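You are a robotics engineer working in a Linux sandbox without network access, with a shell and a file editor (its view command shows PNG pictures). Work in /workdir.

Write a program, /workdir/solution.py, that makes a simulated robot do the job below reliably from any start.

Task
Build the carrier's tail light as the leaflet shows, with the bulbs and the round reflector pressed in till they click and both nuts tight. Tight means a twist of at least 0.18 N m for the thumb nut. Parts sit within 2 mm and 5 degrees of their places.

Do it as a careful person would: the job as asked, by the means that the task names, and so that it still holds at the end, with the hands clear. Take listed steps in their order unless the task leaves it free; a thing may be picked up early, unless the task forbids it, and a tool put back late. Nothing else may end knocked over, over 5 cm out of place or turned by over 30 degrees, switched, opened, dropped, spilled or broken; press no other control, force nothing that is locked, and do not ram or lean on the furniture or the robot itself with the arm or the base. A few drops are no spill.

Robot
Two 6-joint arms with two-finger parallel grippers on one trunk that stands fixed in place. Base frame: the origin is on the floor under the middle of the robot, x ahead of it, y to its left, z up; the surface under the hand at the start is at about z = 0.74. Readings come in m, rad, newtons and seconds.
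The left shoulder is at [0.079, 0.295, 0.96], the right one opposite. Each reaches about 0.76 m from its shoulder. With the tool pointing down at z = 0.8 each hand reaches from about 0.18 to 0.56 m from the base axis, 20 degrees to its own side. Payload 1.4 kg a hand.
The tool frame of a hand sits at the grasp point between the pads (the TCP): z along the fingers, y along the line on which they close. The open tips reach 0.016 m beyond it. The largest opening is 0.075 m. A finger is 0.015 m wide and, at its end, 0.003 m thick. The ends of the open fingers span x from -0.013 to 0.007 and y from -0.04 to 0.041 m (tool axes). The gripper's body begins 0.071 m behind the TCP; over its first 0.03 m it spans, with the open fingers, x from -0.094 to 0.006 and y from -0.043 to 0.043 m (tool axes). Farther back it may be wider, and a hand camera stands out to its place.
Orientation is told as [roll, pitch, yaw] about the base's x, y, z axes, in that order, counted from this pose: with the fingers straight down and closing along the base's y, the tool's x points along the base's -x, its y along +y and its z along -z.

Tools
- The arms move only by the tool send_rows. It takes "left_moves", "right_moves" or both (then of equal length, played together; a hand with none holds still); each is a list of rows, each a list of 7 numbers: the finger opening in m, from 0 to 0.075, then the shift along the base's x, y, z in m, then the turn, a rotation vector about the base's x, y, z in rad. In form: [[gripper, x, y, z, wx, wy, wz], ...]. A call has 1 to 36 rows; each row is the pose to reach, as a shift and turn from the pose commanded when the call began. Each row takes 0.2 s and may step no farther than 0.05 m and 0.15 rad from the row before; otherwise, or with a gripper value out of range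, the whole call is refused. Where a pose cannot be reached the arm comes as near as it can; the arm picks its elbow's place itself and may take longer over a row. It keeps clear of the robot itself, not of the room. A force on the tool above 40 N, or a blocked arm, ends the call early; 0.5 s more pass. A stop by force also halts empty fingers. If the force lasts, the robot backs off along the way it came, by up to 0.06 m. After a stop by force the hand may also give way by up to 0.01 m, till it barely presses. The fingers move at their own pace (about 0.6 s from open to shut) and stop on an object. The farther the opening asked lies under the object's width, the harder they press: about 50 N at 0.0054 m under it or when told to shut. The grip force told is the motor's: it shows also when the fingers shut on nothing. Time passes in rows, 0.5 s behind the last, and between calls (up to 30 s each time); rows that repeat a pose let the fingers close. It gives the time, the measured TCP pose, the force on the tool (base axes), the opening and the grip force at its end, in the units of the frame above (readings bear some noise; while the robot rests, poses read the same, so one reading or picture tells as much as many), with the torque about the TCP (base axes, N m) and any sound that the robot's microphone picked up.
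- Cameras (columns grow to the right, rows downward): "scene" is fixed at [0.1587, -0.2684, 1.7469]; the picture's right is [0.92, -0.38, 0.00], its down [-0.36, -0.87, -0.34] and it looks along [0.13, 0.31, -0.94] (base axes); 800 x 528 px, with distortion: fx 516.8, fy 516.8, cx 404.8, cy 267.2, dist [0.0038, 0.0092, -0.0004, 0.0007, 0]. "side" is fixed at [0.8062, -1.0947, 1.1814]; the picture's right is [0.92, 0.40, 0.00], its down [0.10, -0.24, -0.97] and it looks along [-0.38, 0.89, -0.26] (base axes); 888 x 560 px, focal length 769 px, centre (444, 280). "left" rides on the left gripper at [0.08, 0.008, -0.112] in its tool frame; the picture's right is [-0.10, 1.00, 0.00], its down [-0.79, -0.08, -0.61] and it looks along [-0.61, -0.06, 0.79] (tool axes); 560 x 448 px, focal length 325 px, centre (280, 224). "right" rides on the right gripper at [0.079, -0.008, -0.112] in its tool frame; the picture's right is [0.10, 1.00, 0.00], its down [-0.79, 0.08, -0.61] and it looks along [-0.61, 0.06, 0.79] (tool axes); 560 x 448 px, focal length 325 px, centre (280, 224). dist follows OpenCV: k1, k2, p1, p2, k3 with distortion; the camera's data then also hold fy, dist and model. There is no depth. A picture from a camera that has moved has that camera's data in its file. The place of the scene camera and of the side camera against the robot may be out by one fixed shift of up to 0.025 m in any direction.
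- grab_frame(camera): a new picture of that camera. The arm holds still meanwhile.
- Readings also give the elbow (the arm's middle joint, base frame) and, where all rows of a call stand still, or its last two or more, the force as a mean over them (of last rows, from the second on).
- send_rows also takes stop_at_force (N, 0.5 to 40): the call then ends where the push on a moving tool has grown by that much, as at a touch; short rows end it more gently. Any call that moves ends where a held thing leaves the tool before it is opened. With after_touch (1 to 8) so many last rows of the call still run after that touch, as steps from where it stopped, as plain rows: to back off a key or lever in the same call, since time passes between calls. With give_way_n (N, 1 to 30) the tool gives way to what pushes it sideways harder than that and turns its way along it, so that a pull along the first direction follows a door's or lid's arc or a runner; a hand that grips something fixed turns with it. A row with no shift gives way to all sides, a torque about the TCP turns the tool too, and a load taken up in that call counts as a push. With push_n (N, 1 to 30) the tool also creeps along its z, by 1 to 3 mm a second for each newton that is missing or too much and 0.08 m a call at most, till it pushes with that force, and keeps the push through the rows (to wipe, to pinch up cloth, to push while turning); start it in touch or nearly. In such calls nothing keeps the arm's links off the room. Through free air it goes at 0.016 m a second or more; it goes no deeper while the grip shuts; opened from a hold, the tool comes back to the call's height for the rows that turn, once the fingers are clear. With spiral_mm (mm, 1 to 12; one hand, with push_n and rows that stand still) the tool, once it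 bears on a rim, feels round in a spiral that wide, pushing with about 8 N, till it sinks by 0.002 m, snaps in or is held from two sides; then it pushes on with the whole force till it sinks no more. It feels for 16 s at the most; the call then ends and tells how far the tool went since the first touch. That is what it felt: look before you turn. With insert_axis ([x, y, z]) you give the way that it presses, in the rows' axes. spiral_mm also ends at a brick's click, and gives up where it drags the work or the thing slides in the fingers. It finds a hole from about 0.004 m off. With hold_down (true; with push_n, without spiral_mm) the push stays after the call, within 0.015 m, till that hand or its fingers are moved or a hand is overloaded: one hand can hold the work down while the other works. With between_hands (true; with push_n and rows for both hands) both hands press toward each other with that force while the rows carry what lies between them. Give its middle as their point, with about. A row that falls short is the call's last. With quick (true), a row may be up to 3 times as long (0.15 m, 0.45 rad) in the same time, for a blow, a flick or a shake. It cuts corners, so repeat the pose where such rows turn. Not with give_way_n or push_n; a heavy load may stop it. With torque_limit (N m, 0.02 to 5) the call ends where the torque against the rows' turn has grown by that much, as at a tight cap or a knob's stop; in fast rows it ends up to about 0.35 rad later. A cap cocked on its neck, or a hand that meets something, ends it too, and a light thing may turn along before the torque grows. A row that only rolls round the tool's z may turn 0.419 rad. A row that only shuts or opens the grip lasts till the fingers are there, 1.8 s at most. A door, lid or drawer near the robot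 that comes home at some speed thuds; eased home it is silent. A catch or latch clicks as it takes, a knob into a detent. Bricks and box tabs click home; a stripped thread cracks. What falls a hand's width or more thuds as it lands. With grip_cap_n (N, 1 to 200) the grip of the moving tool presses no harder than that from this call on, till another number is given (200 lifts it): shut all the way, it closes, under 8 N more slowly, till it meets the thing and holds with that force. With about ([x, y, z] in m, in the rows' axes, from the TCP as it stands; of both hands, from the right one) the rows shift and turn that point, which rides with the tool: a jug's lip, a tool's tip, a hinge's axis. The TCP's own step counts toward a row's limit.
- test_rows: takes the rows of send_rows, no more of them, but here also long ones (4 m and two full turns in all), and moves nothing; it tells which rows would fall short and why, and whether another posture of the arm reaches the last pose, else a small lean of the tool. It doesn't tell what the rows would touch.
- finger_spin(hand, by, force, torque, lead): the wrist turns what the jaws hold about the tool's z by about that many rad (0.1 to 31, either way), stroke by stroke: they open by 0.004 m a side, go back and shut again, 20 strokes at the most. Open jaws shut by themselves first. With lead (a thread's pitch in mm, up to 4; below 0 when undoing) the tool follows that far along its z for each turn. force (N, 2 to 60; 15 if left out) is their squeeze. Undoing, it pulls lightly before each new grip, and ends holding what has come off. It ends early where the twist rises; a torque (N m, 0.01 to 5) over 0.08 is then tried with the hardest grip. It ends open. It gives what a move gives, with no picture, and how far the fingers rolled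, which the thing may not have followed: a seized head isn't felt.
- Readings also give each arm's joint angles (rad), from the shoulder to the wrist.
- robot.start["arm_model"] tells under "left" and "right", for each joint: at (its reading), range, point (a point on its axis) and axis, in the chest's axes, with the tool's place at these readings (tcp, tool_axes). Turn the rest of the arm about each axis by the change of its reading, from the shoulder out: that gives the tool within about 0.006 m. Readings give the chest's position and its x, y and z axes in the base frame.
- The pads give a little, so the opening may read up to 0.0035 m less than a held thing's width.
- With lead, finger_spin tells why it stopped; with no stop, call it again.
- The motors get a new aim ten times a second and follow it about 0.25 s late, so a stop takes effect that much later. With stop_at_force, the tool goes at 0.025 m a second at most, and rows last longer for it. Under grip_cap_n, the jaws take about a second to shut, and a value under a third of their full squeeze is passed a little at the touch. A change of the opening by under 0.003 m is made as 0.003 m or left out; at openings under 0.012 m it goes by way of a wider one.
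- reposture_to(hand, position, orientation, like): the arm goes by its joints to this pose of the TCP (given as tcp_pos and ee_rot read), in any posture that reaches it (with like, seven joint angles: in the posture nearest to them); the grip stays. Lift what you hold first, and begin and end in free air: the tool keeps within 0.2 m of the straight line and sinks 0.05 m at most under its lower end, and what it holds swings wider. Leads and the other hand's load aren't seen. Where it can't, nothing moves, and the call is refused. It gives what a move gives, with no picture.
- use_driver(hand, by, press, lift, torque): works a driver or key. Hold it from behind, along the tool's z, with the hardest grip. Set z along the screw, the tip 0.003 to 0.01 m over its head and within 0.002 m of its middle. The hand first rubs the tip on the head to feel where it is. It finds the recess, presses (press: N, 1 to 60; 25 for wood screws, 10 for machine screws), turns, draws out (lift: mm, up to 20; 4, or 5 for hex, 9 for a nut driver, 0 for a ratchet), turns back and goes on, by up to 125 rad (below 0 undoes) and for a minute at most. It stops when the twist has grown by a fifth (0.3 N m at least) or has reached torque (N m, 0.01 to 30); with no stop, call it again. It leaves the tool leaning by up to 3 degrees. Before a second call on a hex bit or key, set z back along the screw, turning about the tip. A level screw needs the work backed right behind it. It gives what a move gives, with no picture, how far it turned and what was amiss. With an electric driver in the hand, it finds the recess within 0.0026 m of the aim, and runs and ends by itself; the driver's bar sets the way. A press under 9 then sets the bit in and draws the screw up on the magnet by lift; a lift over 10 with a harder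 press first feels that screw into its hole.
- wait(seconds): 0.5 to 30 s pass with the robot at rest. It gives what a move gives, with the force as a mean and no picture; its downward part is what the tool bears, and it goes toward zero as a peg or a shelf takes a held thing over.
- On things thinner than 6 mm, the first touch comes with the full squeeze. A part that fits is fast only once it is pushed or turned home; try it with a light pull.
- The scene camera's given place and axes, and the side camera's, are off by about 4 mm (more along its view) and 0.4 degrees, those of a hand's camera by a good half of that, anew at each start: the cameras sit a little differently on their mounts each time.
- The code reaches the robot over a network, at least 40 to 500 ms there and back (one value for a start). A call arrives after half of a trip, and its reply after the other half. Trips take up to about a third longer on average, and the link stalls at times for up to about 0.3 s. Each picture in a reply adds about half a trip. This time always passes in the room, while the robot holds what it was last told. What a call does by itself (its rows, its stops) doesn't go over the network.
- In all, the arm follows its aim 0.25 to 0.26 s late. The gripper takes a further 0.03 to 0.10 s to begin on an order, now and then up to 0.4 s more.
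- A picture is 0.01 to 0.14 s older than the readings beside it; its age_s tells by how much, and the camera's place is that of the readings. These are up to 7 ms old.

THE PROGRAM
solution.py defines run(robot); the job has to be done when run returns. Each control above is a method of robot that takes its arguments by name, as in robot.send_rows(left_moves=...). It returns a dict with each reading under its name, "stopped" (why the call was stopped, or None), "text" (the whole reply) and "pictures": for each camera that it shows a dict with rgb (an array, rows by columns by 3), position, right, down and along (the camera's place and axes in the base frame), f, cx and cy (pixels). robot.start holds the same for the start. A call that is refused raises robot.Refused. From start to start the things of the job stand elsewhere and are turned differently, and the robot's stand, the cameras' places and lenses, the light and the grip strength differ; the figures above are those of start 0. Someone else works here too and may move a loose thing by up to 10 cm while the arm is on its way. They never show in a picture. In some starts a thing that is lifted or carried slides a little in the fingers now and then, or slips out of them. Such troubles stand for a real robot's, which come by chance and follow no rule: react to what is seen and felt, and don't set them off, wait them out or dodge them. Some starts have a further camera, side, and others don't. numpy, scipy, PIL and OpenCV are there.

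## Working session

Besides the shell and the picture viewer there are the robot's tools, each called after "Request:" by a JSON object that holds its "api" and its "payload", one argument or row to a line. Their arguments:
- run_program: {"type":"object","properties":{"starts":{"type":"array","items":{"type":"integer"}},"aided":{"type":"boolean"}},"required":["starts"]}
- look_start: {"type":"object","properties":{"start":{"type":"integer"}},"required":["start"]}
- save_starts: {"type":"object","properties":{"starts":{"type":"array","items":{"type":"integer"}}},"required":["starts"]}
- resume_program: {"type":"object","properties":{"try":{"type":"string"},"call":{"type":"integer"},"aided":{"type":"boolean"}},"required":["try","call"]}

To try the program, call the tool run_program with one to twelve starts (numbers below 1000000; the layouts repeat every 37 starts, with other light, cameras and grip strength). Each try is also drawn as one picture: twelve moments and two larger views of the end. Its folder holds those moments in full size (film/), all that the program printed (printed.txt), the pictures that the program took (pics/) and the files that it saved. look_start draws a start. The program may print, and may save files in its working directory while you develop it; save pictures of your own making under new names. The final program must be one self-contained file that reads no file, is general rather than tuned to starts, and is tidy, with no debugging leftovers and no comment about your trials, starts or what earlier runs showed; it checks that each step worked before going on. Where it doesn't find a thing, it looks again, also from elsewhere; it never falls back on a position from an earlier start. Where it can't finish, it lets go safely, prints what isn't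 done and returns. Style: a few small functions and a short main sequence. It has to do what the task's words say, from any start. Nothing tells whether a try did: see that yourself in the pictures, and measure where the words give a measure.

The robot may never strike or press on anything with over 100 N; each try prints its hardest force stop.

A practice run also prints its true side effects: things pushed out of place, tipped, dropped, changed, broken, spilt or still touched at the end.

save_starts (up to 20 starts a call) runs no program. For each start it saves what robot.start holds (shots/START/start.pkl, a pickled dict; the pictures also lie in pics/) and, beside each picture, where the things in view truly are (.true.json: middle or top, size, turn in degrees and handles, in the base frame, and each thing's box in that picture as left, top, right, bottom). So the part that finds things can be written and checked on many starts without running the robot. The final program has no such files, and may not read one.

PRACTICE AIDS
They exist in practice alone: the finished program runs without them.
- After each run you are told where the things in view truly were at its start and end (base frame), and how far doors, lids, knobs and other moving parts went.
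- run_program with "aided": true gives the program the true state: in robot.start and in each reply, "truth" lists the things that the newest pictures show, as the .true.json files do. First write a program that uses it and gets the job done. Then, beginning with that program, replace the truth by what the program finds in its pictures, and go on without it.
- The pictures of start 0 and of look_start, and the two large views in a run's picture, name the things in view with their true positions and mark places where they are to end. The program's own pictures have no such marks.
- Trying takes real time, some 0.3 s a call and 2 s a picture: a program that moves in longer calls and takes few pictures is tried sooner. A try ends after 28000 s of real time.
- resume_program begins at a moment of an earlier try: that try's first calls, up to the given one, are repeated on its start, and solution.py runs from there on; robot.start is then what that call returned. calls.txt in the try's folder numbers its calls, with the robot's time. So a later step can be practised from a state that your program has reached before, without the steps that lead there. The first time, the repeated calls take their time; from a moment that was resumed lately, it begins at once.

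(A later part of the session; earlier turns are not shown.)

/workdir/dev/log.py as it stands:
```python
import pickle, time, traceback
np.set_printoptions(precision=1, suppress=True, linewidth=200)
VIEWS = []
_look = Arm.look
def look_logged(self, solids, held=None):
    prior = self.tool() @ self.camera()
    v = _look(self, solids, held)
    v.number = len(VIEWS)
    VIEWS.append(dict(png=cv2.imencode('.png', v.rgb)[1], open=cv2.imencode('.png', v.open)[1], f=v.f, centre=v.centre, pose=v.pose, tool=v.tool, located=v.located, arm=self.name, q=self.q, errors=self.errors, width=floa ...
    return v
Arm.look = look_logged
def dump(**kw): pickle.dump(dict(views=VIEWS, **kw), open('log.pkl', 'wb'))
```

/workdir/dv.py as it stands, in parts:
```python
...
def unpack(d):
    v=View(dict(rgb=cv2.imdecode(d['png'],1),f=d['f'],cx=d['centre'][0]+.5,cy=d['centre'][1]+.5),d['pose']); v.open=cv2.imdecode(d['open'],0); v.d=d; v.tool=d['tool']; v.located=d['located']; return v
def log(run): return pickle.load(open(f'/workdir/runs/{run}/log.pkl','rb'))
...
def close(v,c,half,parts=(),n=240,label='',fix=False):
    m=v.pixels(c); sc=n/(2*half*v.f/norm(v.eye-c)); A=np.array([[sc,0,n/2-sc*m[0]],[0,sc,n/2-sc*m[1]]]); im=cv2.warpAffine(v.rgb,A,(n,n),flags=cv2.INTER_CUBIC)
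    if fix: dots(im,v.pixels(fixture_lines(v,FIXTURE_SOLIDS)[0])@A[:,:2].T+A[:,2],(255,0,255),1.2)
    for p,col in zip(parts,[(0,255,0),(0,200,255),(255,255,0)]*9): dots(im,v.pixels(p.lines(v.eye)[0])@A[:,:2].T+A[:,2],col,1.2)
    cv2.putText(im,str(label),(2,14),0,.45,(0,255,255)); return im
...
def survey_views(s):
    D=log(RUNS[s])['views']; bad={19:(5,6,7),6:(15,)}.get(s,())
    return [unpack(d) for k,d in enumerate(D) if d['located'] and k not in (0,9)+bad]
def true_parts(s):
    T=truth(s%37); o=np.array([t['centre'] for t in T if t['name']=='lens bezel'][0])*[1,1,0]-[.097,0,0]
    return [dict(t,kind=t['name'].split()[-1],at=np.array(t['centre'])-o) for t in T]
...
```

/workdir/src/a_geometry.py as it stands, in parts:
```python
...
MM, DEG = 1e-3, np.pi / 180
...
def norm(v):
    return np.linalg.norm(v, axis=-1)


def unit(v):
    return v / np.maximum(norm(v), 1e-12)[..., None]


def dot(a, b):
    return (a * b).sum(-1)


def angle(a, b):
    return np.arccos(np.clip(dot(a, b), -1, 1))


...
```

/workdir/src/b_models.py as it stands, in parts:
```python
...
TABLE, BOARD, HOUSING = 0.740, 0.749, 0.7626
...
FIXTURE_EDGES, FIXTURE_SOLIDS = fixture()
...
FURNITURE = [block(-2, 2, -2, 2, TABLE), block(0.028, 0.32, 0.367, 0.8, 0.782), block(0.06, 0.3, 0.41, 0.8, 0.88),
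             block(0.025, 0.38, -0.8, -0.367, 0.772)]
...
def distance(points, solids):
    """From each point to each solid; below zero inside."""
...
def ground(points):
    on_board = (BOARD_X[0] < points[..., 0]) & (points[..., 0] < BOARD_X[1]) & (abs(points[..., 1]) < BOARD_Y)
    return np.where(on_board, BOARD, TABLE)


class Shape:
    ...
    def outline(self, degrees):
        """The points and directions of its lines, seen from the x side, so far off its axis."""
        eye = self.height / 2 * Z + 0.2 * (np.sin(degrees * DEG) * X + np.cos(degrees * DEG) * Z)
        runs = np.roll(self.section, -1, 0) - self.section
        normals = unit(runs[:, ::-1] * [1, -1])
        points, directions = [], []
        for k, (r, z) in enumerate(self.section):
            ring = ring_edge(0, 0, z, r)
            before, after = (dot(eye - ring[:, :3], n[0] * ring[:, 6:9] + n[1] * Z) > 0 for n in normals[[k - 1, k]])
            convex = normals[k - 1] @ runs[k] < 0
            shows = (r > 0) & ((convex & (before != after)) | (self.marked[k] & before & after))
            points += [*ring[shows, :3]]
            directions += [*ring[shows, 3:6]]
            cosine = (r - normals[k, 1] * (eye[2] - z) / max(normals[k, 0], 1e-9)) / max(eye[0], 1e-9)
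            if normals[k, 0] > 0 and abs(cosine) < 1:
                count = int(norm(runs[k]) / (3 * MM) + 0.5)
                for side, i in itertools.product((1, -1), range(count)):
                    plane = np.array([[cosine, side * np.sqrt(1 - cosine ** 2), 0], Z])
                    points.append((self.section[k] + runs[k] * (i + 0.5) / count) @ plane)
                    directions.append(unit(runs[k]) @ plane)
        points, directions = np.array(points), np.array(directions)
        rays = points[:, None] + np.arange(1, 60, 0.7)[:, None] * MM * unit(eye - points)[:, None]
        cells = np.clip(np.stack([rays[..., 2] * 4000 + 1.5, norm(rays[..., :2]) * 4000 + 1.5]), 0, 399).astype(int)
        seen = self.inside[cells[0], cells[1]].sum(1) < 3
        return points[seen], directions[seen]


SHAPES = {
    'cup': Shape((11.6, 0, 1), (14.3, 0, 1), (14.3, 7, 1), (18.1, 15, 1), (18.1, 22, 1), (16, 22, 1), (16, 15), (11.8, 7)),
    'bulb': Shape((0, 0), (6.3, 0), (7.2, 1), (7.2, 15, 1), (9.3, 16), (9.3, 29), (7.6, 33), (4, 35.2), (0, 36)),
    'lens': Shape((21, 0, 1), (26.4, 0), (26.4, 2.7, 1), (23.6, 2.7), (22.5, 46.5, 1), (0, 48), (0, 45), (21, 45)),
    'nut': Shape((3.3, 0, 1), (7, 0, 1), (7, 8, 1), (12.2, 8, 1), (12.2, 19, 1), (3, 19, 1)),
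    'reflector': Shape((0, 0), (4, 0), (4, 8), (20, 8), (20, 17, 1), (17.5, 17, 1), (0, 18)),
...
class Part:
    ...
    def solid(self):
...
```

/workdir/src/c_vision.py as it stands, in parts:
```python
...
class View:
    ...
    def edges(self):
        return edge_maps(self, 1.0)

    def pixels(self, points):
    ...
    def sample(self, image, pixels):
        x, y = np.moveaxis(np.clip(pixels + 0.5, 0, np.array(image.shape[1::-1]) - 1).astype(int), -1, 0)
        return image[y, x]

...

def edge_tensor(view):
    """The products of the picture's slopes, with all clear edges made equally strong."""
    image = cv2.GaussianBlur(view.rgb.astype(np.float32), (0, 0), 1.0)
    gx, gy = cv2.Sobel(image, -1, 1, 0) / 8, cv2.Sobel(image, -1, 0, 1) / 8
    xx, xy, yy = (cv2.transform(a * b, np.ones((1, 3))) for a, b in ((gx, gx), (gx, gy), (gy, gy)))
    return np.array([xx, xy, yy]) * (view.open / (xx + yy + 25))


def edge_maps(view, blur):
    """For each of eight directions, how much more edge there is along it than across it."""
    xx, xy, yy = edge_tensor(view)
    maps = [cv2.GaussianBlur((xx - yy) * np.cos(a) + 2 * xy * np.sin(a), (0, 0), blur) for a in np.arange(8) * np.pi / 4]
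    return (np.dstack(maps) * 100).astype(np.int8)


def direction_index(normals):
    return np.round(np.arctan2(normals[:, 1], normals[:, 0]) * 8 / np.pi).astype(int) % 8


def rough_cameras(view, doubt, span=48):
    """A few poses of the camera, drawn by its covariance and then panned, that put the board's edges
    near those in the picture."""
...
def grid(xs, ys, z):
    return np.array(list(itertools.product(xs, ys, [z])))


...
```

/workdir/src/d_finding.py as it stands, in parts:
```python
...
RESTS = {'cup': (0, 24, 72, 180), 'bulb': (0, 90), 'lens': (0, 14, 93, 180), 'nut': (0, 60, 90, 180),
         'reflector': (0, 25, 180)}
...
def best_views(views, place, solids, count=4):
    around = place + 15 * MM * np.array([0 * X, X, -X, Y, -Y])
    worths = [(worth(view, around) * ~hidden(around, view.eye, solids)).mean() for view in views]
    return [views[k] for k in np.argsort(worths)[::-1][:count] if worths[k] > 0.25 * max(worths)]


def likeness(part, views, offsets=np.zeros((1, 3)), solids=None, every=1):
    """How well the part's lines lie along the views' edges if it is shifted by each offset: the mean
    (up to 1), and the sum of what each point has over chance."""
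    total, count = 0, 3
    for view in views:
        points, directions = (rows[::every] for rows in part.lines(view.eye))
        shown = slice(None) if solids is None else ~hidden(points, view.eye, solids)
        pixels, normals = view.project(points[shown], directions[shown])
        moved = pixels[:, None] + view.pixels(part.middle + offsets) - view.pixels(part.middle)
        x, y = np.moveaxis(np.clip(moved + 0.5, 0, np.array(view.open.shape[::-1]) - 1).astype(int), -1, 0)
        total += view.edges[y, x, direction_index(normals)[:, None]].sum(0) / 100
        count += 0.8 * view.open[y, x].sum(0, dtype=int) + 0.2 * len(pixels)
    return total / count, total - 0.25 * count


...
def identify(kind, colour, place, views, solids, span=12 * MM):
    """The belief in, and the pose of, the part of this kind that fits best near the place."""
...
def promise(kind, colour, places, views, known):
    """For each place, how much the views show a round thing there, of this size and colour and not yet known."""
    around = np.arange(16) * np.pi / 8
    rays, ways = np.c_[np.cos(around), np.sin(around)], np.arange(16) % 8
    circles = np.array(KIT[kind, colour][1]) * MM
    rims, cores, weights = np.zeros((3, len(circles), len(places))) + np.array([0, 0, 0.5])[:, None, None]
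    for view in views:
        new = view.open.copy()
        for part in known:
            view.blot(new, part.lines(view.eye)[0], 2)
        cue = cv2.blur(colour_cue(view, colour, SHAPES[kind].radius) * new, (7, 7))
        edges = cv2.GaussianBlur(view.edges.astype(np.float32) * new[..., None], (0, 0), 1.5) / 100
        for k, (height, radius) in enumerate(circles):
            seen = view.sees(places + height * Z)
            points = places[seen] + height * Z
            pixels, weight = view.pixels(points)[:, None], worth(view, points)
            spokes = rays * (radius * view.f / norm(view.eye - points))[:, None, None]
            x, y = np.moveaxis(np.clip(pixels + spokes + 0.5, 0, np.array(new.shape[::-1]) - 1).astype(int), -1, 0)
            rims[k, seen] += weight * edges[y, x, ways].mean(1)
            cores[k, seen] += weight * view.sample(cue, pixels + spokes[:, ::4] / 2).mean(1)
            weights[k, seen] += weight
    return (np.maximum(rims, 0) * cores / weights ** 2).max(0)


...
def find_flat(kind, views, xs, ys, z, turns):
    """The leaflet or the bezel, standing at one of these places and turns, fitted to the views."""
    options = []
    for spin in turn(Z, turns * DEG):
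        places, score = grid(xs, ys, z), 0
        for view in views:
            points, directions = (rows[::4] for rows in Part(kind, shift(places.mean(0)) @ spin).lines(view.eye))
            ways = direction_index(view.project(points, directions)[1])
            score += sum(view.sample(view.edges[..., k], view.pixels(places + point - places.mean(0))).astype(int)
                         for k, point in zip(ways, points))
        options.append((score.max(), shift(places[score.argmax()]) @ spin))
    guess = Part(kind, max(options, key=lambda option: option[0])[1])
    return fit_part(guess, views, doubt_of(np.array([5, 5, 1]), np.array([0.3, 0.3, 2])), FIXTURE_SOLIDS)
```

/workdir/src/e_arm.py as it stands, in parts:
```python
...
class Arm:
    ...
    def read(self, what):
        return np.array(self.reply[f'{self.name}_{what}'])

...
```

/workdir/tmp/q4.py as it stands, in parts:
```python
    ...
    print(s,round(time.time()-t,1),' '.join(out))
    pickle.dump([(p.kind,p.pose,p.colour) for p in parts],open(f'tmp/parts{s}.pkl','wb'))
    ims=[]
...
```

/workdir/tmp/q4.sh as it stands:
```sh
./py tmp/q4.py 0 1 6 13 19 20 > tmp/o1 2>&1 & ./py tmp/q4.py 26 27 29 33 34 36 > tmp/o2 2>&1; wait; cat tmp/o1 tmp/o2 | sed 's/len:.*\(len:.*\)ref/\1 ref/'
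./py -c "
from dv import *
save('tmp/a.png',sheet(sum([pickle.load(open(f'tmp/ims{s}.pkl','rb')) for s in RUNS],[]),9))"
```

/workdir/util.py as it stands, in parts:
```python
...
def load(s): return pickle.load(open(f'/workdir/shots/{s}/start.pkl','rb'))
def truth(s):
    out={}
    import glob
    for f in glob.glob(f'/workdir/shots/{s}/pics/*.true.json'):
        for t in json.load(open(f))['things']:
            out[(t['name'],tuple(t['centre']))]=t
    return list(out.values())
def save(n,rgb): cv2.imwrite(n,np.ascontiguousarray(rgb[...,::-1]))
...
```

Request:
{"api": "run_program", "payload": {
  "starts": [37,38,50,56,66,71,73,70],
  "aided": true
}}

```text
start 37: the program ran to its end; ended at 120 s after 91 calls; force stops 0; side effects: none; picture: runs/008_start37/film.png
truly, at the start (base frame, m): reflector cup middle [0.463, 0.322, 0.76], turned -90.0 degrees; orange lens middle [0.221, 0.174, 0.773], turned 143.0 degrees; reflector cup middle [0.52, 0.296, 0.756], turned 88.0 degrees; red lens middle [0.223, 0.051, 0.773], turned 91.0 degrees; reflector cup middle [0.391, 0.322, 0.76], turned -90.0 degrees; red lens middle [0.254, -0.33, 0.769], turned -54.0 degrees; reflector cup middle [0.31, 0.257, 0.76], turned 57.0 degrees; white lens middle [0.206, -0.108, 0.773], turned 121.0 degrees; reflector cup middle [0.305, 0.37, 0.757], turned -161.0 degrees; red lens middle [0.211, 0.37, 0.769], turned 144.0 degrees; lens bezel middle [0.47, 0.02, 0.763], turned -90.0 degrees; push-fit bulb middle [0.4, -0.206, 0.767], turned -90.0 degrees; push-fit bulb middle [0.4, -0.248, 0.767], turned -90.0 degrees; push-fit bulb middle [0.541, -0.251, 0.749], turned 123.0 degrees; push-fit bulb middle [0.198, -0.198, 0.758], turned -6.0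 degrees; push-fit bulb middle [0.372, -0.287, 0.758], turned 87.0 degrees
truly, at the end (base frame, m): reflector cup middle [0.463, 0.322, 0.76], turned -90.0 degrees; orange lens middle [0.221, 0.174, 0.773], turned 143.0 degrees; reflector cup middle [0.52, 0.296, 0.756], turned 88.0 degrees; red lens middle [0.223, 0.051, 0.773], turned 91.0 degrees; reflector cup middle [0.391, 0.322, 0.76], turned -90.0 degrees; red lens middle [0.254, -0.33, 0.769], turned -54.0 degrees; reflector cup middle [0.31, 0.257, 0.76], turned 57.0 degrees; white lens middle [0.206, -0.108, 0.773], turned 121.0 degrees; reflector cup middle [0.305, 0.37, 0.757], turned -161.0 degrees; red lens middle [0.211, 0.37, 0.769], turned 144.0 degrees; lens bezel middle [0.47, 0.02, 0.763], turned -90.0 degrees; push-fit bulb middle [0.4, -0.206, 0.767], turned -90.0 degrees; push-fit bulb middle [0.4, -0.248, 0.767], turned -90.0 degrees; push-fit bulb middle [0.541, -0.251, 0.749], turned 123.0 degrees; push-fit bulb middle [0.198, -0.198, 0.758], turned -6.0 degrees; push-fit bulb middle [0.372, -0.287, 0.758], turned 87.0 degrees
41 41 [0, 1, 0, 0, 0] 120.4

start 38: the program ran to its end; ended at 134 s after 92 calls; force stops 0; side effects: none; picture: runs/008_start38/film.png
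truly, at the start (base frame, m): reflector cup middle [0.46, 0.292, 0.76], turned -147.0 degrees; orange lens middle [0.242, 0.2, 0.773], turned -36.0 degrees; reflector cup middle [0.539, 0.31, 0.751], turned -136.0 degrees; red lens middle [0.229, 0.118, 0.773], turned -90.0 degrees; reflector cup middle [0.325, 0.371, 0.757], turned 17.0 degrees; red lens middle [0.215, -0.274, 0.773], turned 76.0 degrees; reflector cup middle [0.391, 0.254, 0.76], turned -90.0 degrees; white lens middle [0.233, -0.053, 0.773], turned 77.0 degrees; reflector cup middle [0.305, 0.277, 0.76], turned 38.0 degrees; red lens middle [0.228, 0.34, 0.773], turned 124.0 degrees; lens bezel middle [0.47, 0.02, 0.763], turned -90.0 degrees; push-fit bulb middle [0.4, -0.206, 0.767], turned -90.0 degrees; push-fit bulb middle [0.451, -0.283, 0.758], turned 91.0 degrees; push-fit bulb middle [0.527, -0.182, 0.749], turned -72.0 degrees; push-fit bulb middle [0.263, -0.217, 0.758], turned -13.0 degrees; push-fit bulb middle [0.274, -0.308, 0.758], turned 170.0 degrees
truly, at the end (base frame, m): reflector cup middle [0.46, 0.292, 0.76], turned -147.0 degrees; orange lens middle [0.242, 0.2, 0.773], turned -36.0 degrees; reflector cup middle [0.539, 0.31, 0.751], turned -136.0 degrees; red lens middle [0.229, 0.118, 0.773], turned -90.0 degrees; reflector cup middle [0.325, 0.371, 0.757], turned 17.0 degrees; red lens middle [0.215, -0.274, 0.773], turned 76.0 degrees; reflector cup middle [0.391, 0.254, 0.76], turned -90.0 degrees; white lens middle [0.233, -0.053, 0.773], turned 77.0 degrees; reflector cup middle [0.305, 0.277, 0.76], turned 38.0 degrees; red lens middle [0.228, 0.34, 0.773], turned 124.0 degrees; lens bezel middle [0.47, 0.02, 0.763], turned -90.0 degrees; push-fit bulb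 middle [0.4, -0.206, 0.767], turned -90.0 degrees; push-fit bulb middle [0.482, -0.284, 0.759], turned 126.0 degrees; push-fit bulb middle [0.527, -0.182, 0.749], turned -72.0 degrees; push-fit bulb middle [0.263, -0.216, 0.759], turned 76.0 degrees; push-fit bulb middle [0.275, -0.306, 0.759], turned 81.0 degrees
41 42 [0, 0, 0, 0] 133.9

start 50: the program ran to its end; ended at 142 s after 102 calls; force stops 0; side effects: none; picture: runs/008_start50/film.png
truly, at the start (base frame, m): reflector cup middle [0.707, 0.385, 0.751], turned 141.0 degrees; orange lens middle [0.305, 0.265, 0.773], turned 0.0 degrees; reflector cup middle [0.585, 0.316, 0.76], turned 0.0 degrees; red lens middle [0.302, -0.11, 0.773], turned 19.0 degrees; reflector cup middle [0.393, 0.305, 0.76], turned -152.0 degrees; red lens middle [0.311, -0.242, 0.773], turned 161.0 degrees; reflector cup middle [0.355, 0.134, 0.76], turned -47.0 degrees; white lens middle [0.33, 0.053, 0.773], turned -34.0 degrees; reflector cup middle [0.329, 0.418, 0.757], turned 1.0 degrees; red lens middle [0.329, 0.336, 0.773], turned -90.0 degrees; lens bezel middle [0.57, 0.07, 0.763], turned -90.0 degrees; push-fit bulb middle [0.659, -0.197, 0.749], turned -142.0 degrees; push-fit bulb middle [0.546, -0.135, 0.759], turned 85.0 degrees; push-fit bulb middle [0.565, -0.179, 0.759], turned 92.0 degrees; push-fit bulb middle [0.377, -0.155, 0.759], turned 88.0 degrees; push-fit bulb middle [0.298, -0.044, 0.759], turned -45.0 degrees
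truly, at the end (base frame, m): reflector cup middle [0.707, 0.385, 0.751], turned 141.0 degrees; orange lens middle [0.305, 0.265, 0.773], turned 0.0 degrees; reflector cup middle [0.585, 0.316, 0.76], turned 0.0 degrees; red lens middle [0.302, -0.11, 0.773], turned 19.0 degrees; reflector cup middle [0.393, 0.305, 0.76], turned -152.0 degrees; red lens middle [0.311, -0.242, 0.773], turned 161.0 degrees; reflector cup middle [0.355, 0.134, 0.76], turned -47.0 degrees; white lens middle [0.33, 0.053, 0.773], turned -34.0 degrees; reflector cup middle [0.329, 0.418, 0.757], turned 1.0 degrees; red lens middle [0.329, 0.336, 0.773], turned -90.0 degrees; lens bezel middle [0.57, 0.07, 0.763], turned -90.0 degrees; push-fit bulb middle [0.659, -0.197, 0.749], turned -142.0 degrees; push-fit bulb middle [0.546, -0.135, 0.759], turned 85.0 degrees; push-fit bulb middle [0.565, -0.179, 0.759], turned 92.0 degrees; push-fit bulb middle [0.377, -0.155, 0.759], turned 88.0 degrees; push-fit bulb middle [0.298, -0.044, 0.759], turned -45.0 degrees
44 44 [0, 0, 0] 142.1

start 56: the program ran to its end; ended at 126 s after 86 calls; force stops 0; side effects: none; picture: runs/008_start56/film.png
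truly, at the start (base frame, m): reflector cup middle [0.691, 0.24, 0.751], turned 82.0 degrees; orange lens middle [0.43, 0.198, 0.773], turned -6.0 degrees; reflector cup middle [0.539, 0.261, 0.76], turned -87.0 degrees; red lens middle [0.298, 0.004, 0.773], turned -31.0 degrees; reflector cup middle [0.477, 0.294, 0.76], turned -177.0 degrees; red lens middle [0.31, -0.226, 0.773], turned 167.0 degrees; reflector cup middle [0.491, 0.204, 0.76], turned -90.0 degrees; white lens middle [0.313, 0.095, 0.773], turned -149.0 degrees; reflector cup middle [0.352, 0.322, 0.757], turned 173.0 degrees; red lens middle [0.344, 0.182, 0.773], turned -141.0 degrees; lens bezel middle [0.57, -0.03, 0.763], turned -90.0 degrees; push-fit bulb middle [0.634, -0.138, 0.75], turned 52.0 degrees; push-fit bulb middle [0.563, -0.25, 0.759], turned 84.0 degrees; push-fit bulb middle [0.5, -0.34, 0.767], turned -90.0 degrees; push-fit bulb middle [0.338, -0.307, 0.759], turned 101.0 degrees; push-fit bulb middle [0.361, -0.079, 0.759], turned 8.0 degrees
truly, at the end (base frame, m): reflector cup middle [0.691, 0.24, 0.751], turned 82.0 degrees; orange lens middle [0.395, 0.218, 0.773], turned -4.0 degrees; reflector cup middle [0.539, 0.261, 0.76], turned -87.0 degrees; red lens middle [0.298, 0.004, 0.773], turned -31.0 degrees; reflector cup middle [0.477, 0.294, 0.76], turned -177.0 degrees; red lens middle [0.31, -0.226, 0.773], turned 167.0 degrees; reflector cup middle [0.491, 0.204, 0.76], turned -90.0 degrees; white lens middle [0.313, 0.095, 0.773], turned -149.0 degrees; reflector cup middle [0.352, 0.322, 0.757], turned 173.0 degrees; red lens middle [0.344, 0.182, 0.773], turned -141.0 degrees; lens bezel middle [0.57, -0.03, 0.763], turned -90.0 degrees; push-fit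 bulb middle [0.634, -0.138, 0.75], turned 52.0 degrees; push-fit bulb middle [0.563, -0.25, 0.759], turned 84.0 degrees; push-fit bulb middle [0.5, -0.34, 0.767], turned -90.0 degrees; push-fit bulb middle [0.338, -0.307, 0.759], turned 101.0 degrees; push-fit bulb middle [0.361, -0.079, 0.759], turned 8.0 degrees
36 37 [0, 0, 0, 0, 0, 1] 126.0

start 66: the program ran to its end; ended at 150 s after 95 calls; force stops 0; side effects: none; picture: runs/008_start66/film.png
truly, at the start (base frame, m): reflector cup middle [0.726, 0.301, 0.751], turned 116.0 degrees; orange lens middle [0.296, 0.008, 0.773], turned 73.0 degrees; reflector cup middle [0.586, 0.342, 0.76], turned 13.0 degrees; red lens middle [0.296, 0.143, 0.773], turned 96.0 degrees; reflector cup middle [0.426, 0.263, 0.76], turned -9.0 degrees; red lens middle [0.312, -0.155, 0.773], turned 22.0 degrees; reflector cup middle [0.296, 0.37, 0.757], turned -157.0 degrees; white lens middle [0.306, -0.082, 0.773], turned 178.0 degrees; reflector cup middle [0.45, 0.372, 0.751], turned -46.0 degrees; red lens middle [0.31, 0.269, 0.773], turned -9.0 degrees; lens bezel middle [0.57, 0.02, 0.763], turned -90.0 degrees; push-fit bulb middle [0.634, -0.195, 0.749], turned 76.0 degrees; push-fit bulb middle [0.588, -0.263, 0.759], turned 12.0 degrees; push-fit bulb middle [0.539, -0.251, 0.758], turned 138.0 degrees; push-fit bulb middle [0.473, -0.372, 0.75], turned 115.0 degrees; push-fit bulb middle [0.286, -0.23, 0.758], turned 171.0 degrees
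truly, at the end (base frame, m): reflector cup middle [0.726, 0.301, 0.751], turned 116.0 degrees; orange lens middle [0.296, 0.008, 0.773], turned 73.0 degrees; reflector cup middle [0.586, 0.342, 0.76], turned 13.0 degrees; red lens middle [0.296, 0.143, 0.773], turned 96.0 degrees; reflector cup middle [0.426, 0.263, 0.76], turned -9.0 degrees; red lens middle [0.312, -0.155, 0.773], turned 22.0 degrees; reflector cup middle [0.296, 0.37, 0.757], turned -157.0 degrees; white lens middle [0.306, -0.082, 0.773], turned 178.0 degrees; reflector cup middle [0.45, 0.372, 0.751], turned -46.0 degrees; red lens middle [0.31, 0.269, 0.773], turned -9.0 degrees; lens bezel middle [0.57, 0.02, 0.763], turned -90.0 degrees; push-fit bulb middle [0.634, -0.195, 0.749], turned 76.0 degrees; push-fit bulb middle [0.588, -0.263, 0.759], turned 12.0 degrees; push-fit bulb middle [0.539, -0.251, 0.758], turned 138.0 degrees; push-fit bulb middle [0.473, -0.372, 0.75], turned 115.0 degrees; push-fit bulb middle [0.286, -0.23, 0.758], turned 171.0 degrees
38 42 [0, 0, 0] 149.9

start 71: the program ran to its end; ended at 154 s after 86 calls; force stops 0; side effects: none; picture: runs/008_start71/film.png
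truly, at the start (base frame, m): reflector cup middle [0.516, 0.261, 0.76], turned 95.0 degrees; orange lens middle [0.43, 0.218, 0.773], turned 92.0 degrees; reflector cup middle [0.635, 0.218, 0.751], turned 179.0 degrees; red lens middle [0.315, 0.058, 0.773], turned -118.0 degrees; reflector cup middle [0.346, 0.32, 0.757], turned -172.0 degrees; red lens middle [0.308, -0.251, 0.773], turned 8.0 degrees; reflector cup middle [0.432, 0.311, 0.756], turned 64.0 degrees; white lens middle [0.312, -0.129, 0.773], turned -76.0 degrees; reflector cup middle [0.333, -0.044, 0.76], turned -14.0 degrees; red lens middle [0.329, 0.236, 0.773], turned -90.0 degrees; lens bezel middle [0.57, -0.03, 0.763], turned -90.0 degrees; push-fit bulb middle [0.532, -0.248, 0.759], turned -49.0 degrees; push-fit bulb middle [0.571, -0.337, 0.759], turned 101.0 degrees; push-fit bulb middle [0.634, -0.265, 0.749], turned 1.0 degrees; push-fit bulb middle [0.283, -0.184, 0.758], turned 66.0 degrees; push-fit bulb middle [0.378, -0.348, 0.758], turned -54.0 degrees
truly, at the end (base frame, m): reflector cup middle [0.516, 0.261, 0.76], turned 95.0 degrees; orange lens middle [0.43, 0.218, 0.773], turned 92.0 degrees; reflector cup middle [0.635, 0.218, 0.751], turned 179.0 degrees; red lens middle [0.315, 0.058, 0.773], turned -118.0 degrees; reflector cup middle [0.346, 0.32, 0.757], turned -172.0 degrees; red lens middle [0.308, -0.251, 0.773], turned 8.0 degrees; reflector cup middle [0.432, 0.311, 0.756], turned 64.0 degrees; white lens middle [0.312, -0.129, 0.773], turned -76.0 degrees; reflector cup middle [0.333, -0.044, 0.76], turned -14.0 degrees; red lens middle [0.329, 0.236, 0.773], turned -90.0 degrees; lens bezel middle [0.57, -0.03, 0.763], turned -90.0 degrees; push-fit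 bulb middle [0.532, -0.248, 0.759], turned -49.0 degrees; push-fit bulb middle [0.571, -0.337, 0.759], turned 101.0 degrees; push-fit bulb middle [0.634, -0.265, 0.749], turned 1.0 degrees; push-fit bulb middle [0.283, -0.184, 0.758], turned 66.0 degrees; push-fit bulb middle [0.378, -0.348, 0.758], turned -54.0 degrees
36 38 [0, 0, 0, 0, 0] 153.4

start 73: the program ran to its end; ended at 148 s after 106 calls; force stops 0; side effects: none; picture: runs/008_start73/film.png
truly, at the start (base frame, m): reflector cup middle [0.572, 0.301, 0.756], turned 72.0 degrees; orange lens middle [0.279, 0.202, 0.773], turned -90.0 degrees; reflector cup middle [0.506, 0.293, 0.76], turned 68.0 degrees; red lens middle [0.24, 0.109, 0.773], turned 90.0 degrees; reflector cup middle [0.441, 0.322, 0.76], turned -90.0 degrees; red lens middle [0.258, -0.168, 0.773], turned 165.0 degrees; reflector cup middle [0.353, 0.248, 0.76], turned -159.0 degrees; white lens middle [0.279, -0.078, 0.773], turned -90.0 degrees; reflector cup middle [0.312, 0.336, 0.76], turned -5.0 degrees; red lens middle [0.253, 0.021, 0.773], turned -126.0 degrees; lens bezel middle [0.52, 0.02, 0.763], turned -90.0 degrees; push-fit bulb middle [0.58, -0.191, 0.749], turned -75.0 degrees; push-fit bulb middle [0.479, -0.21, 0.759], turned -10.0 degrees; push-fit bulb middle [0.503, -0.251, 0.758], turned 108.0 degrees; push-fit bulb middle [0.251, -0.249, 0.758], turned 74.0 degrees; push-fit bulb middle [0.365, -0.25, 0.758], turned -37.0 degrees
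truly, at the end (base frame, m): reflector cup middle [0.572, 0.301, 0.756], turned 72.0 degrees; orange lens middle [0.279, 0.202, 0.773], turned -90.0 degrees; reflector cup middle [0.506, 0.293, 0.76], turned 68.0 degrees; red lens middle [0.24, 0.109, 0.773], turned 90.0 degrees; reflector cup middle [0.441, 0.322, 0.76], turned -90.0 degrees; red lens middle [0.258, -0.168, 0.773], turned 165.0 degrees; reflector cup middle [0.353, 0.248, 0.76], turned -159.0 degrees; white lens middle [0.279, -0.078, 0.773], turned -90.0 degrees; reflector cup middle [0.312, 0.336, 0.76], turned -5.0 degrees; red lens middle [0.253, 0.021, 0.773], turned -126.0 degrees; lens bezel middle [0.52, 0.02, 0.763], turned -90.0 degrees; push-fit bulb middle [0.58, -0.191, 0.749], turned -75.0 degrees; push-fit bulb middle [0.479, -0.21, 0.759], turned -10.0 degrees; push-fit bulb middle [0.503, -0.251, 0.758], turned 108.0 degrees; push-fit bulb middle [0.251, -0.249, 0.758], turned 74.0 degrees; push-fit bulb middle [0.365, -0.25, 0.758], turned -37.0 degrees
44 46 [0] 147.9

start 70: the program crashed; ended at 11 s after 5 calls; force stops 0; side effects: none; picture: runs/008_start70/film.png
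truly, at the start (base frame, m): reflector cup middle [0.659, 0.197, 0.751], turned -169.0 degrees; orange lens middle [0.298, 0.186, 0.773], turned 118.0 degrees; reflector cup middle [0.563, 0.204, 0.76], turned -90.0 degrees; red lens middle [0.329, 0.068, 0.773], turned -90.0 degrees; reflector cup middle [0.408, 0.21, 0.76], turned -141.0 degrees; red lens middle [0.297, -0.167, 0.773], turned -162.0 degrees; reflector cup middle [0.491, 0.204, 0.76], turned -90.0 degrees; white lens middle [0.303, -0.048, 0.773], turned -108.0 degrees; reflector cup middle [0.323, 0.311, 0.756], turned 129.0 degrees; red lens middle [0.452, 0.296, 0.773], turned 178.0 degrees; lens bezel middle [0.57, -0.03, 0.763], turned -90.0 degrees; push-fit bulb middle [0.608, -0.339, 0.758], turned 148.0 degrees; push-fit bulb middle [0.5, -0.298, 0.767], turned -90.0 degrees; push-fit bulb middle [0.5, -0.34, 0.767], turned -90.0 degrees; push-fit bulb middle [0.284, -0.267, 0.758], turned 5.0 degrees; push-fit bulb middle [0.329, -0.316, 0.759], turned -29.0 degrees
truly, at the end (base frame, m): reflector cup middle [0.659, 0.197, 0.751], turned -169.0 degrees; orange lens middle [0.298, 0.186, 0.773], turned 118.0 degrees; reflector cup middle [0.563, 0.204, 0.76], turned -90.0 degrees; red lens middle [0.329, 0.068, 0.773], turned -90.0 degrees; reflector cup middle [0.408, 0.21, 0.76], turned -141.0 degrees; red lens middle [0.297, -0.167, 0.773], turned -162.0 degrees; reflector cup middle [0.491, 0.204, 0.76], turned -90.0 degrees; white lens middle [0.303, -0.048, 0.773], turned -108.0 degrees; reflector cup middle [0.323, 0.311, 0.756], turned 129.0 degrees; red lens middle [0.452, 0.296, 0.773], turned 178.0 degrees; lens bezel middle [0.57, -0.03, 0.763], turned -90.0 degrees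; push-fit bulb middle [0.608, -0.339, 0.758], turned 148.0 degrees; push-fit bulb middle [0.5, -0.298, 0.767], turned -90.0 degrees; push-fit bulb middle [0.5, -0.34, 0.767], turned -90.0 degrees; push-fit bulb middle [0.284, -0.267, 0.758], turned 5.0 degrees; push-fit bulb middle [0.329, -0.316, 0.759], turned -29.0 degrees
Traceback (most recent call last):
  File "solution.py", line 1000, in run
    V = b.survey()
  File "solution.py", line 978, in survey
    views += [self.look_at(np.array([x, y * arm.side, BOARD]), 0.33, [arm]) for x, y in places][1:]
              ~~~~~~~~~~~~^^^^^^^^^^^^^^^^^^^^^^^^^^^^^^^^^^^^^^^^^^^^^^^^^
  File "solution.py", line 969, in look_at
    self.travel(tool)
    ~~~~~~~~~~~^^^^^^
  File "solution.py", line 936, in travel
    stops = [arm.solve(tool) for tool in (*raised(here, height), *raised(goal, height), goal)]
                                                                  ~~~~~~^^^^^^^^^^^^^^
  File "solution.py", line 932, in raised
    usable = (joint_room(arm.solve(tools)) > 0) & (self.clearance(tools, balls) >= need)
                                                   ~~~~~~~~~~~~~~^^^^^^^^^^^^^^
  File "solution.py", line 914, in clearance
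    return (distance(points, solids[near]).min(-1) - balls[:, 3]).min(-1)
            ~~~~~~~~~~~~~~~~~~~~~~~~~~~~~~~~~~^^^^
ValueError: zero-size array to reduction operation minimum which has no identity

During handling of the above exception, another exception occurred:

Traceback (most recent call last):
  File "solution.py", line 1017, in run
    dump(base=b.arms[0].base, pairs=pairs, parts=[(p.kind, p.pose, p.colour) for p in b.parts], scene=T['pictures']['scene'])
                                                                                                      ^
UnboundLocalError: cannot access local variable 'T' where it is not associated with a value
```

```bash
cd /workdir && cat >> dv.py <<'E'
def close_cases(starts=(37,38,50,56,66,71,73)):
    for s in starts:
        L=log(f'008_start{s}'); T=true_parts(s); P=[Part(*p) for p in L['parts']]
        for kind,colour,mid,nums in L['pairs']:
            V=[unpack(L['views'][k]) for k in nums]
            if len(V)<2: continue
            t=min([t for t in T if t['kind']==kind] or [None],key=lambda t:t and norm(t['at']-mid))
            colour=colour or {'cup':'chrome','bulb':'white'}[kind]
            yield s,kind,colour,mid,V,np.array([*FIXTURE_SOLIDS,*[p.solid() for p in P if norm(p.middle-mid)>.001]]),t
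E
./py - <<'E'
s=open('src/c_vision.py').read()
old=s[s.index("def edge_tensor"):s.index("def direction_index")]
new='''def edge_maps(view, blur):
    """For each of eight directions, how much more edge there is along it than across it (up to 100).
    All clear edges count alike, and each only along its ridge."""
    image = view.smooth.astype(np.float32)
    gx, gy = cv2.Sobel(image, -1, 1, 0) / 8, cv2.Sobel(image, -1, 0, 1) / 8
    xx, xy, yy = (cv2.transform(a * b, np.ones((1, 3))) for a, b in ((gx, gx), (gx, gy), (gy, gy)))
    scale = view.open / (np.maximum(xx + yy, 2 * cv2.GaussianBlur(xx + yy, (0, 0), 2)) + 40)
    maps = [cv2.GaussianBlur(((xx - yy) * np.cos(a) + 2 * xy * np.sin(a)) * scale, (0, 0), blur)
            for a in np.arange(8) * np.pi / 4]
    return (np.dstack(maps) * 100).astype(np.int8)


'''
s=s.replace(old,new).replace("""        return edge_maps(self, 1.0)
""","""        return edge_maps(self, 0.3)

    @cached_property
    def broad_edges(self):
        return cv2.dilate(self.edges.astype(np.int16), np.ones((3, 3))).astype(np.int8)
""")
open('src/c_vision.py','w').write(s)
s=open('src/d_finding.py').read()
s=s.replace("total += view.edges[y, x, direction_index","total += (view.broad_edges if every > 1 else view.edges)[y, x, direction_index")
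s=s.replace("view.edges.astype(np.float32) * new[..., None], (0, 0), 1.5)","view.broad_edges.astype(np.float32) * new[..., None], (0, 0), 1.0)").replace("view.sample(view.edges[..., k]","view.sample(view.broad_edges[..., k]")
open('src/d_finding.py','w').write(s)
s=open('src/b_models.py').read()
s=s.replace("""        return points[seen], directions[seen]


SHAPES""","""        points, directions, sources = points[seen], directions[seen], np.array(sources)[seen]
        sight = unit(points - eye)
        normals = unit(np.cross(directions, sight))
        gaps = 0.2 * (sight[:, None] - sight)
        alike = (norm(gaps) < 3 * MM) & (abs(dot(gaps, normals)) < 1.2 * MM) & (abs(normals @ normals.T) > 0.9)
        single = ~(alike & (sources[:, None] < sources)).any(1)
        return points[single], directions[single]


SHAPES""")
s=s.replace("        points, directions = [], []\n        for k, (r, z)","        points, directions, sources = [], [], []\n        for k, (r, z)")
s=s.replace("                    directions.append(unit(runs[k]) @ plane)\n","                    directions.append(unit(runs[k]) @ plane)\n            sources += [k] * (len(points) - len(sources))\n")
open('src/b_models.py','w').write(s)
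E
cat > tmp/q8.py <<'E'
from dv import *
ims=[]; R={}; rng=np.random.default_rng(0)
for s,kind,colour,mid,V,sol,t in close_cases([int(a) for a in sys.argv[2:]]):
    sc,p=identify(kind,colour,mid+np.r_[rng.uniform(-.006,.006,2),0],V,sol)
    tilt=angle(p.axis,Z)/DEG; e=(norm(t['at']-p.middle)*1e3,tilt-t['tilt']) if t else (0,min(abs(tilt-r) for r in RESTS[kind]))
    bad=e[0]>2.5 or abs(e[1])>5
    R.setdefault(kind,[]).append('%d'%(sc*100)+('(%.0f,%.0f)'%e if bad else ''))
    if bad: ims+=[close(v,mid,.035,[p],n=160,label='%d %d'%(s,sc*100)) for v in V]
for k in R: print(k,' '.join(R[k]))
pickle.dump(ims,open(f'tmp/ims{sys.argv[1]}.pkl','wb'))
E
cat > tmp/q8.sh <<'E'
./py tmp/q8.py a 37 38 50 56 > tmp/o1 2>&1 & ./py tmp/q8.py b 66 71 73 > tmp/o2 2>&1; wait; cat tmp/o1 tmp/o2 | sort
./py -c "
from dv import *
save('tmp/a.png',sheet(sum([pickle.load(open(f'tmp/ims{s}.pkl','rb')) for s in 'ab'],[]),8))"
E
time bash tmp/q8.sh
```

```text
bulb 39 54 50 51 49 49 48(4,-2) 56 51 54 40
bulb 66 68 48 52 55 79 53 3(18,-1) 57 47 50 52 44 45 58 43 77
cup 29 41 39 32 52 31 39 45 50 44 34(2,-5) 42 45 49 29 48 27(4,18)
cup 39 27 32 49 27(4,-3) 34 36 50 49 45 33 47 49
lens 52 64 45 68 66
lens 69 53 63
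nut 39 37 51 31
nut 69 55 52 60 62
reflector 55 71 75
reflector 67 74 74
real	0m6.582s
user	0m11.228s
sys	0m0.911s
```

View /workdir/tmp/a.png

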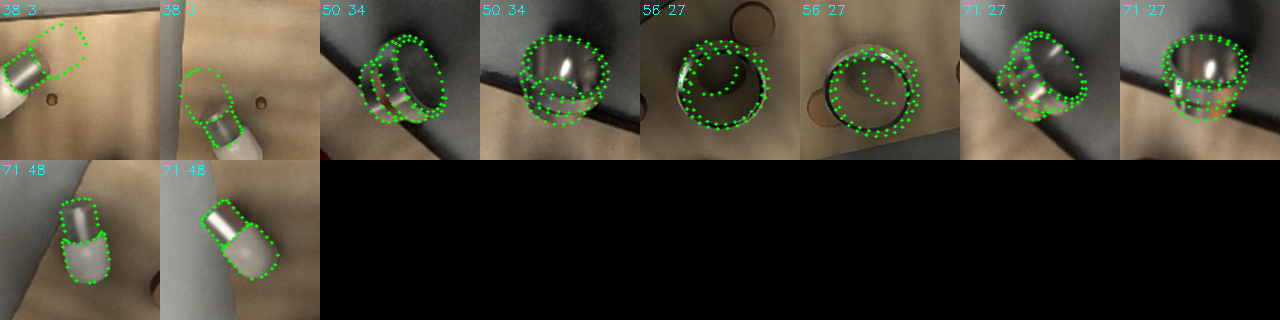

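```bash
cd /workdir && sed -i 's/    scale = view.open \/ (np.maximum(xx + yy, 2 \* cv2.GaussianBlur(xx + yy, (0, 0), 2)) + 40)/    faint = 4 + (cv2.blur(image.mean(2), (15, 15)) \/ 32) ** 2\n    scale = view.open \/ (np.maximum(xx + yy, 2 * cv2.GaussianBlur(xx + yy, (0, 0), 2)) + faint)/' src/c_vision.py && sed -i 's/return total \/ count, total - 0.25 \* count/return total \/ count, total - 0.2 * count/' src/d_finding.py && bash tmp/q8.sh && bash tmp/q4.sh
```

```text
bulb 44 58 55 54 53 54 52(4,-2) 60 56 57 43
bulb 67 69 49 53 57 80 55 3(18,-1) 58 50 52 55 46 49 60 47 78
cup 32 46 42 36 56 33 42 49 53 47 37(2,-5) 44 49 53 32 50 38(5,0)
cup 44 31 36 53 29(4,-3) 37 40 52 52 47 35 50 51
lens 58 67 47 71 68
lens 71 58 66
nut 43 45 57 35
nut 71 59 56 68 66
reflector 56 73 76
reflector 68 75 76
0 9.4 len: 76|29(188,1)  ref: 68[0] nut: 74[0] 66[0] bul: 58 53 48 39 37(206,1)|37(221,0) cup: 57 54 49 36 22(8,-46)|20(507,180)
1 9.8 len: 65|27(53,92)  ref: 60[0] nut: 77[0] 69[0] bul: 61 48 46 45 41|35(227,-2) cup: 59 57 51 48 23(2,-46)|19(548,180)
6 10.0 len: 73|17(110,93)  ref: 66[24] nut: 76[0] 64[0] bul: 58 50 50 48 44|37(31,6) cup: 58 57 56 53 42|19(363,180)
13 9.9 len: 63|28(87,98)  ref: 64[0] nut: 86[0] 34[61] bul: 54 49 47 46 44|39(80,4) cup: 62 58 58 39 26|20(404,180)
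19 8.9 len: 73|26(129,99)  ref: 73[18] nut: 79[0] 41[88] bul: 72 48 48 40 39(385,-90)|34(3,-1) cup: 56 48 37(8,20) 23(514,180) 23(3,-2)|21(374,34)
20 9.1 len: 70|25(189,12)  ref: 71[0] nut: 74[0] 68[0] bul: 54 48 41 39(260,4) 38|25(403,-0) cup: 60 52 50 49 43|21(65,23)
26 9.3 len: 72|23(111,-6)  ref: 64[17] nut: 73[0] 70[0] bul: 56 54 44 43 38(503,0)|37 cup: 60 53 51 45 22(484,68)|19(457,180)
27 9.8 len: 70|19(200,0)  ref: 65[0] nut: 77[0] 69[0] bul: 52 52 51 46 40|37(314,1) cup: 57 56 56 37 33|19(481,180)
29 9.2 len: 59|26(162,93)  ref: 65[24] nut: 74[0] 73[0] bul: 52 51 49 48(1,-11) 48|31(55,-90) cup: 59 55 48 37(4,15) 19(486,180)|19(55,72)
33 10.4 len: 66|18(68,93)  ref: 68[24] nut: 76[0] 64[179] bul: 61 59 56 50 44|38(273,1) cup: 67 61 60 51 38|23(76,74)
34 10.2 len: 79|18(89,93)  ref: 75[0] nut: 72[1] 72[0] bul: 54 53 52 50 48|35(105,-1) cup: 62 56 49 40 30|22(55,74)
36 9.6 len: 76|43(112,99)  ref: 68[24] nut: 69[0] 42[89] bul: 56 52 52 52 40|40(214,-0) cup: 67 60 55 46 34|19(551,180)
```

View /workdir/tmp/a.png

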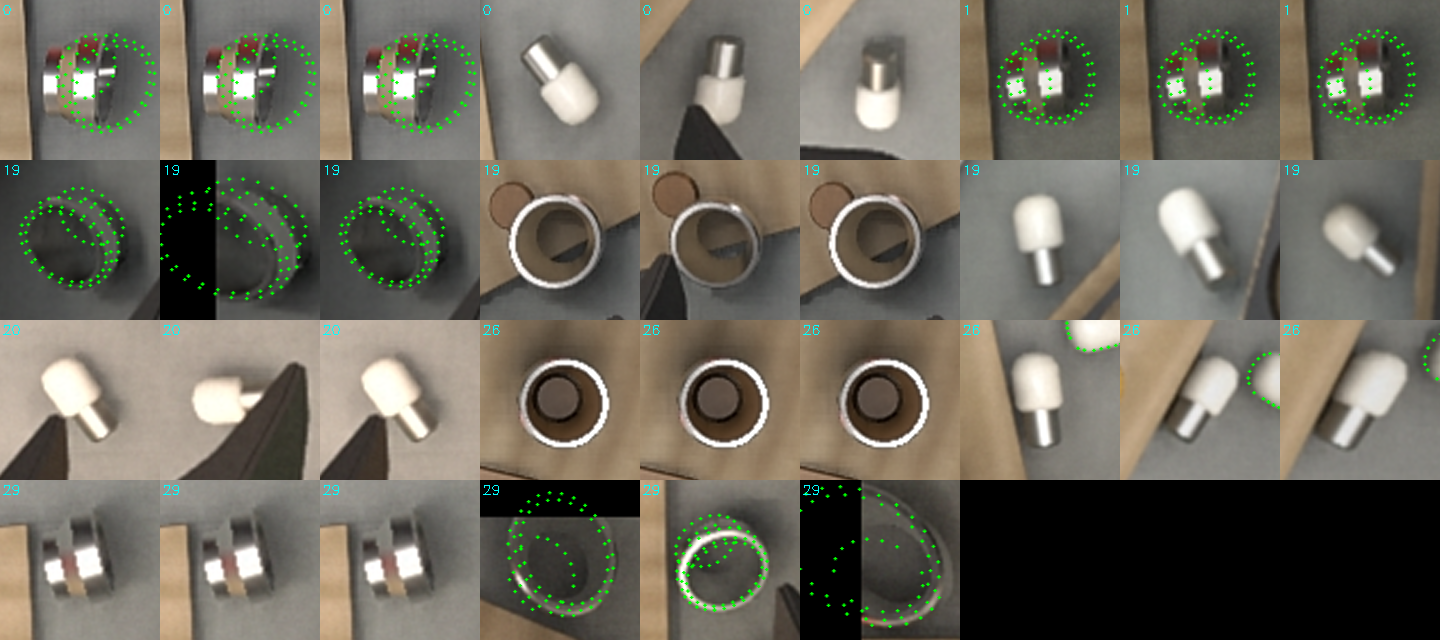

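```bash
cd /workdir && cat > tmp/q9.py <<'E'
from dv import *
import d_finding
np.set_printoptions(precision=2)
for s,kind,colour in [(26,'cup','chrome'),(19,'cup','chrome'),(29,'cup','chrome'),(19,'bulb','white'),(0,'bulb','white'),(20,'bulb','white')]:
    V=survey_views(s); known=[Part(*p) for p in pickle.load(open(f'tmp/parts{s}.pkl','rb'))]; known=known[:[p.kind for p in known].index(kind)]
    sol=np.array([*FIXTURE_SOLIDS,*[p.solid() for p in known]]); o=f'{s} {kind}'
    places=grid(np.arange(-.24,.31,.003),np.arange(-.43,.43,.003),BOARD)
    places=places[distance(places+.012*Z,np.array([*FURNITURE,*sol])).min(1)>.001]; places[:,2]=ground(places)
    H=promise(kind,colour,places,V,known); h=H.copy(); seq=[]
    for k in range(16): pl=places[h.argmax()]; seq.append(h.max()); h[norm(places-pl)<.6*SHAPES[kind].radius+.012]=0
    for t in true_parts(s):
        if t['kind']==kind:
            m=norm((places-t['at'])[:,:2])<.012; sc,p=identify(kind,colour,t['at'],V,sol)
            o+='  hope %.2f b %.2f e %.0f nv %d'%(H[m].max(),sc,norm(p.middle-t['at'])*1e3,len(best_views(V,t['at'],sol)))
    print(o,np.array(seq)[[4,8,12,15]])
E
./py tmp/q9.py
```

```text
26 cup  hope 0.65 b 0.53 e 0 nv 3  hope 0.50 b 0.52 e 1 nv 4  hope 0.61 b 0.46 e 1 nv 2  hope 0.09 b 0.70 e 0 nv 1  hope 0.45 b 0.60 e 0 nv 4 [0.45 0.42 0.34 0.31]
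19 cup  hope 0.44 b 0.36 e 2 nv 2  hope 0.78 b 0.56 e 0 nv 3  hope 0.20 b 0.68 e 1 nv 2  hope 0.65 b 0.57 e 1 nv 4  hope 0.35 b 0.26 e 2 nv 3 [0.44 0.36 0.31 0.28]
29 cup  hope 0.69 b 0.48 e 0 nv 2  hope 0.67 b 0.56 e 0 nv 3  hope 0.75 b 0.60 e 0 nv 4  hope 0.39 b 0.29 e 13 nv 1  hope 0.51 b 0.40 e 2 nv 4 [0.45 0.42 0.4  0.31]
19 bulb  hope 0.53 b 0.36 e 2 nv 4  hope 0.40 b 0.48 e 1 nv 2  hope 0.68 b 0.72 e 1 nv 3  hope 0.43 b 0.41 e 1 nv 4  hope 0.38 b 0.48 e 1 nv 4 [0.4  0.27 0.24 0.21]
0 bulb  hope 0.45 b 0.58 e 1 nv 4  hope 0.72 b 0.53 e 1 nv 4  hope 0.36 b 0.31 e 1 nv 4  hope 0.34 b 0.49 e 1 nv 4  hope 0.50 b 0.40 e 2 nv 4 [0.39 0.35 0.28 0.27]
20 bulb  hope 0.53 b 0.36 e 3 nv 4  hope 0.50 b 0.54 e 1 nv 3  hope 0.45 b 0.37 e 1 nv 4  hope 0.12 b 0.48 e 3 nv 2  hope 0.39 b 0.42 e 1 nv 4 [0.47 0.3  0.22 0.16]
```

```bash
cd /workdir && head -12 runs/008_start37/calls.txt; ls runs/008_start37 | head; du -sh runs; ./py -c "
from dv import *
from collections import Counter
C={}
for s in range(37): C.setdefault(tuple([t['centre'] for t in truth(s) if t['name']=='lens bezel'][0][:2]),[]).append(s)
for k in sorted(C): print(k,C[k])"
```

```text
1 2.0 s send_rows
2 4.9 s send_rows
3 5.0 s grab_frame
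4 10.2 s send_rows
5 10.3 s grab_frame
6 12.7 s send_rows
7 12.8 s grab_frame
8 14.9 s send_rows
9 15.0 s grab_frame
10 17.0 s send_rows
11 17.1 s grab_frame
12 19.2 s send_rows
calls.txt
film
film.png
log.pkl
pics
printed.txt
solution.py
828M	runs
(0.47, -0.08) [5, 17]
(0.47, -0.03) [10, 18, 27]
(0.47, 0.02) [0, 1, 7, 32]
(0.47, 0.07) [4, 22, 28]
(0.47, 0.12) [15, 35]
(0.52, -0.08) [9]
(0.52, -0.03) [24]
(0.52, 0.02) [25, 36]
(0.52, 0.07) [12, 20]
(0.57, -0.08) [14, 16]
(0.57, -0.03) [11, 19, 30, 31, 33, 34]
(0.57, 0.02) [3, 8, 29]
(0.57, 0.07) [13, 23]
(0.57, 0.12) [2, 21]
(0.62, 0.02) [6]
(0.62, 0.07) [26]
```

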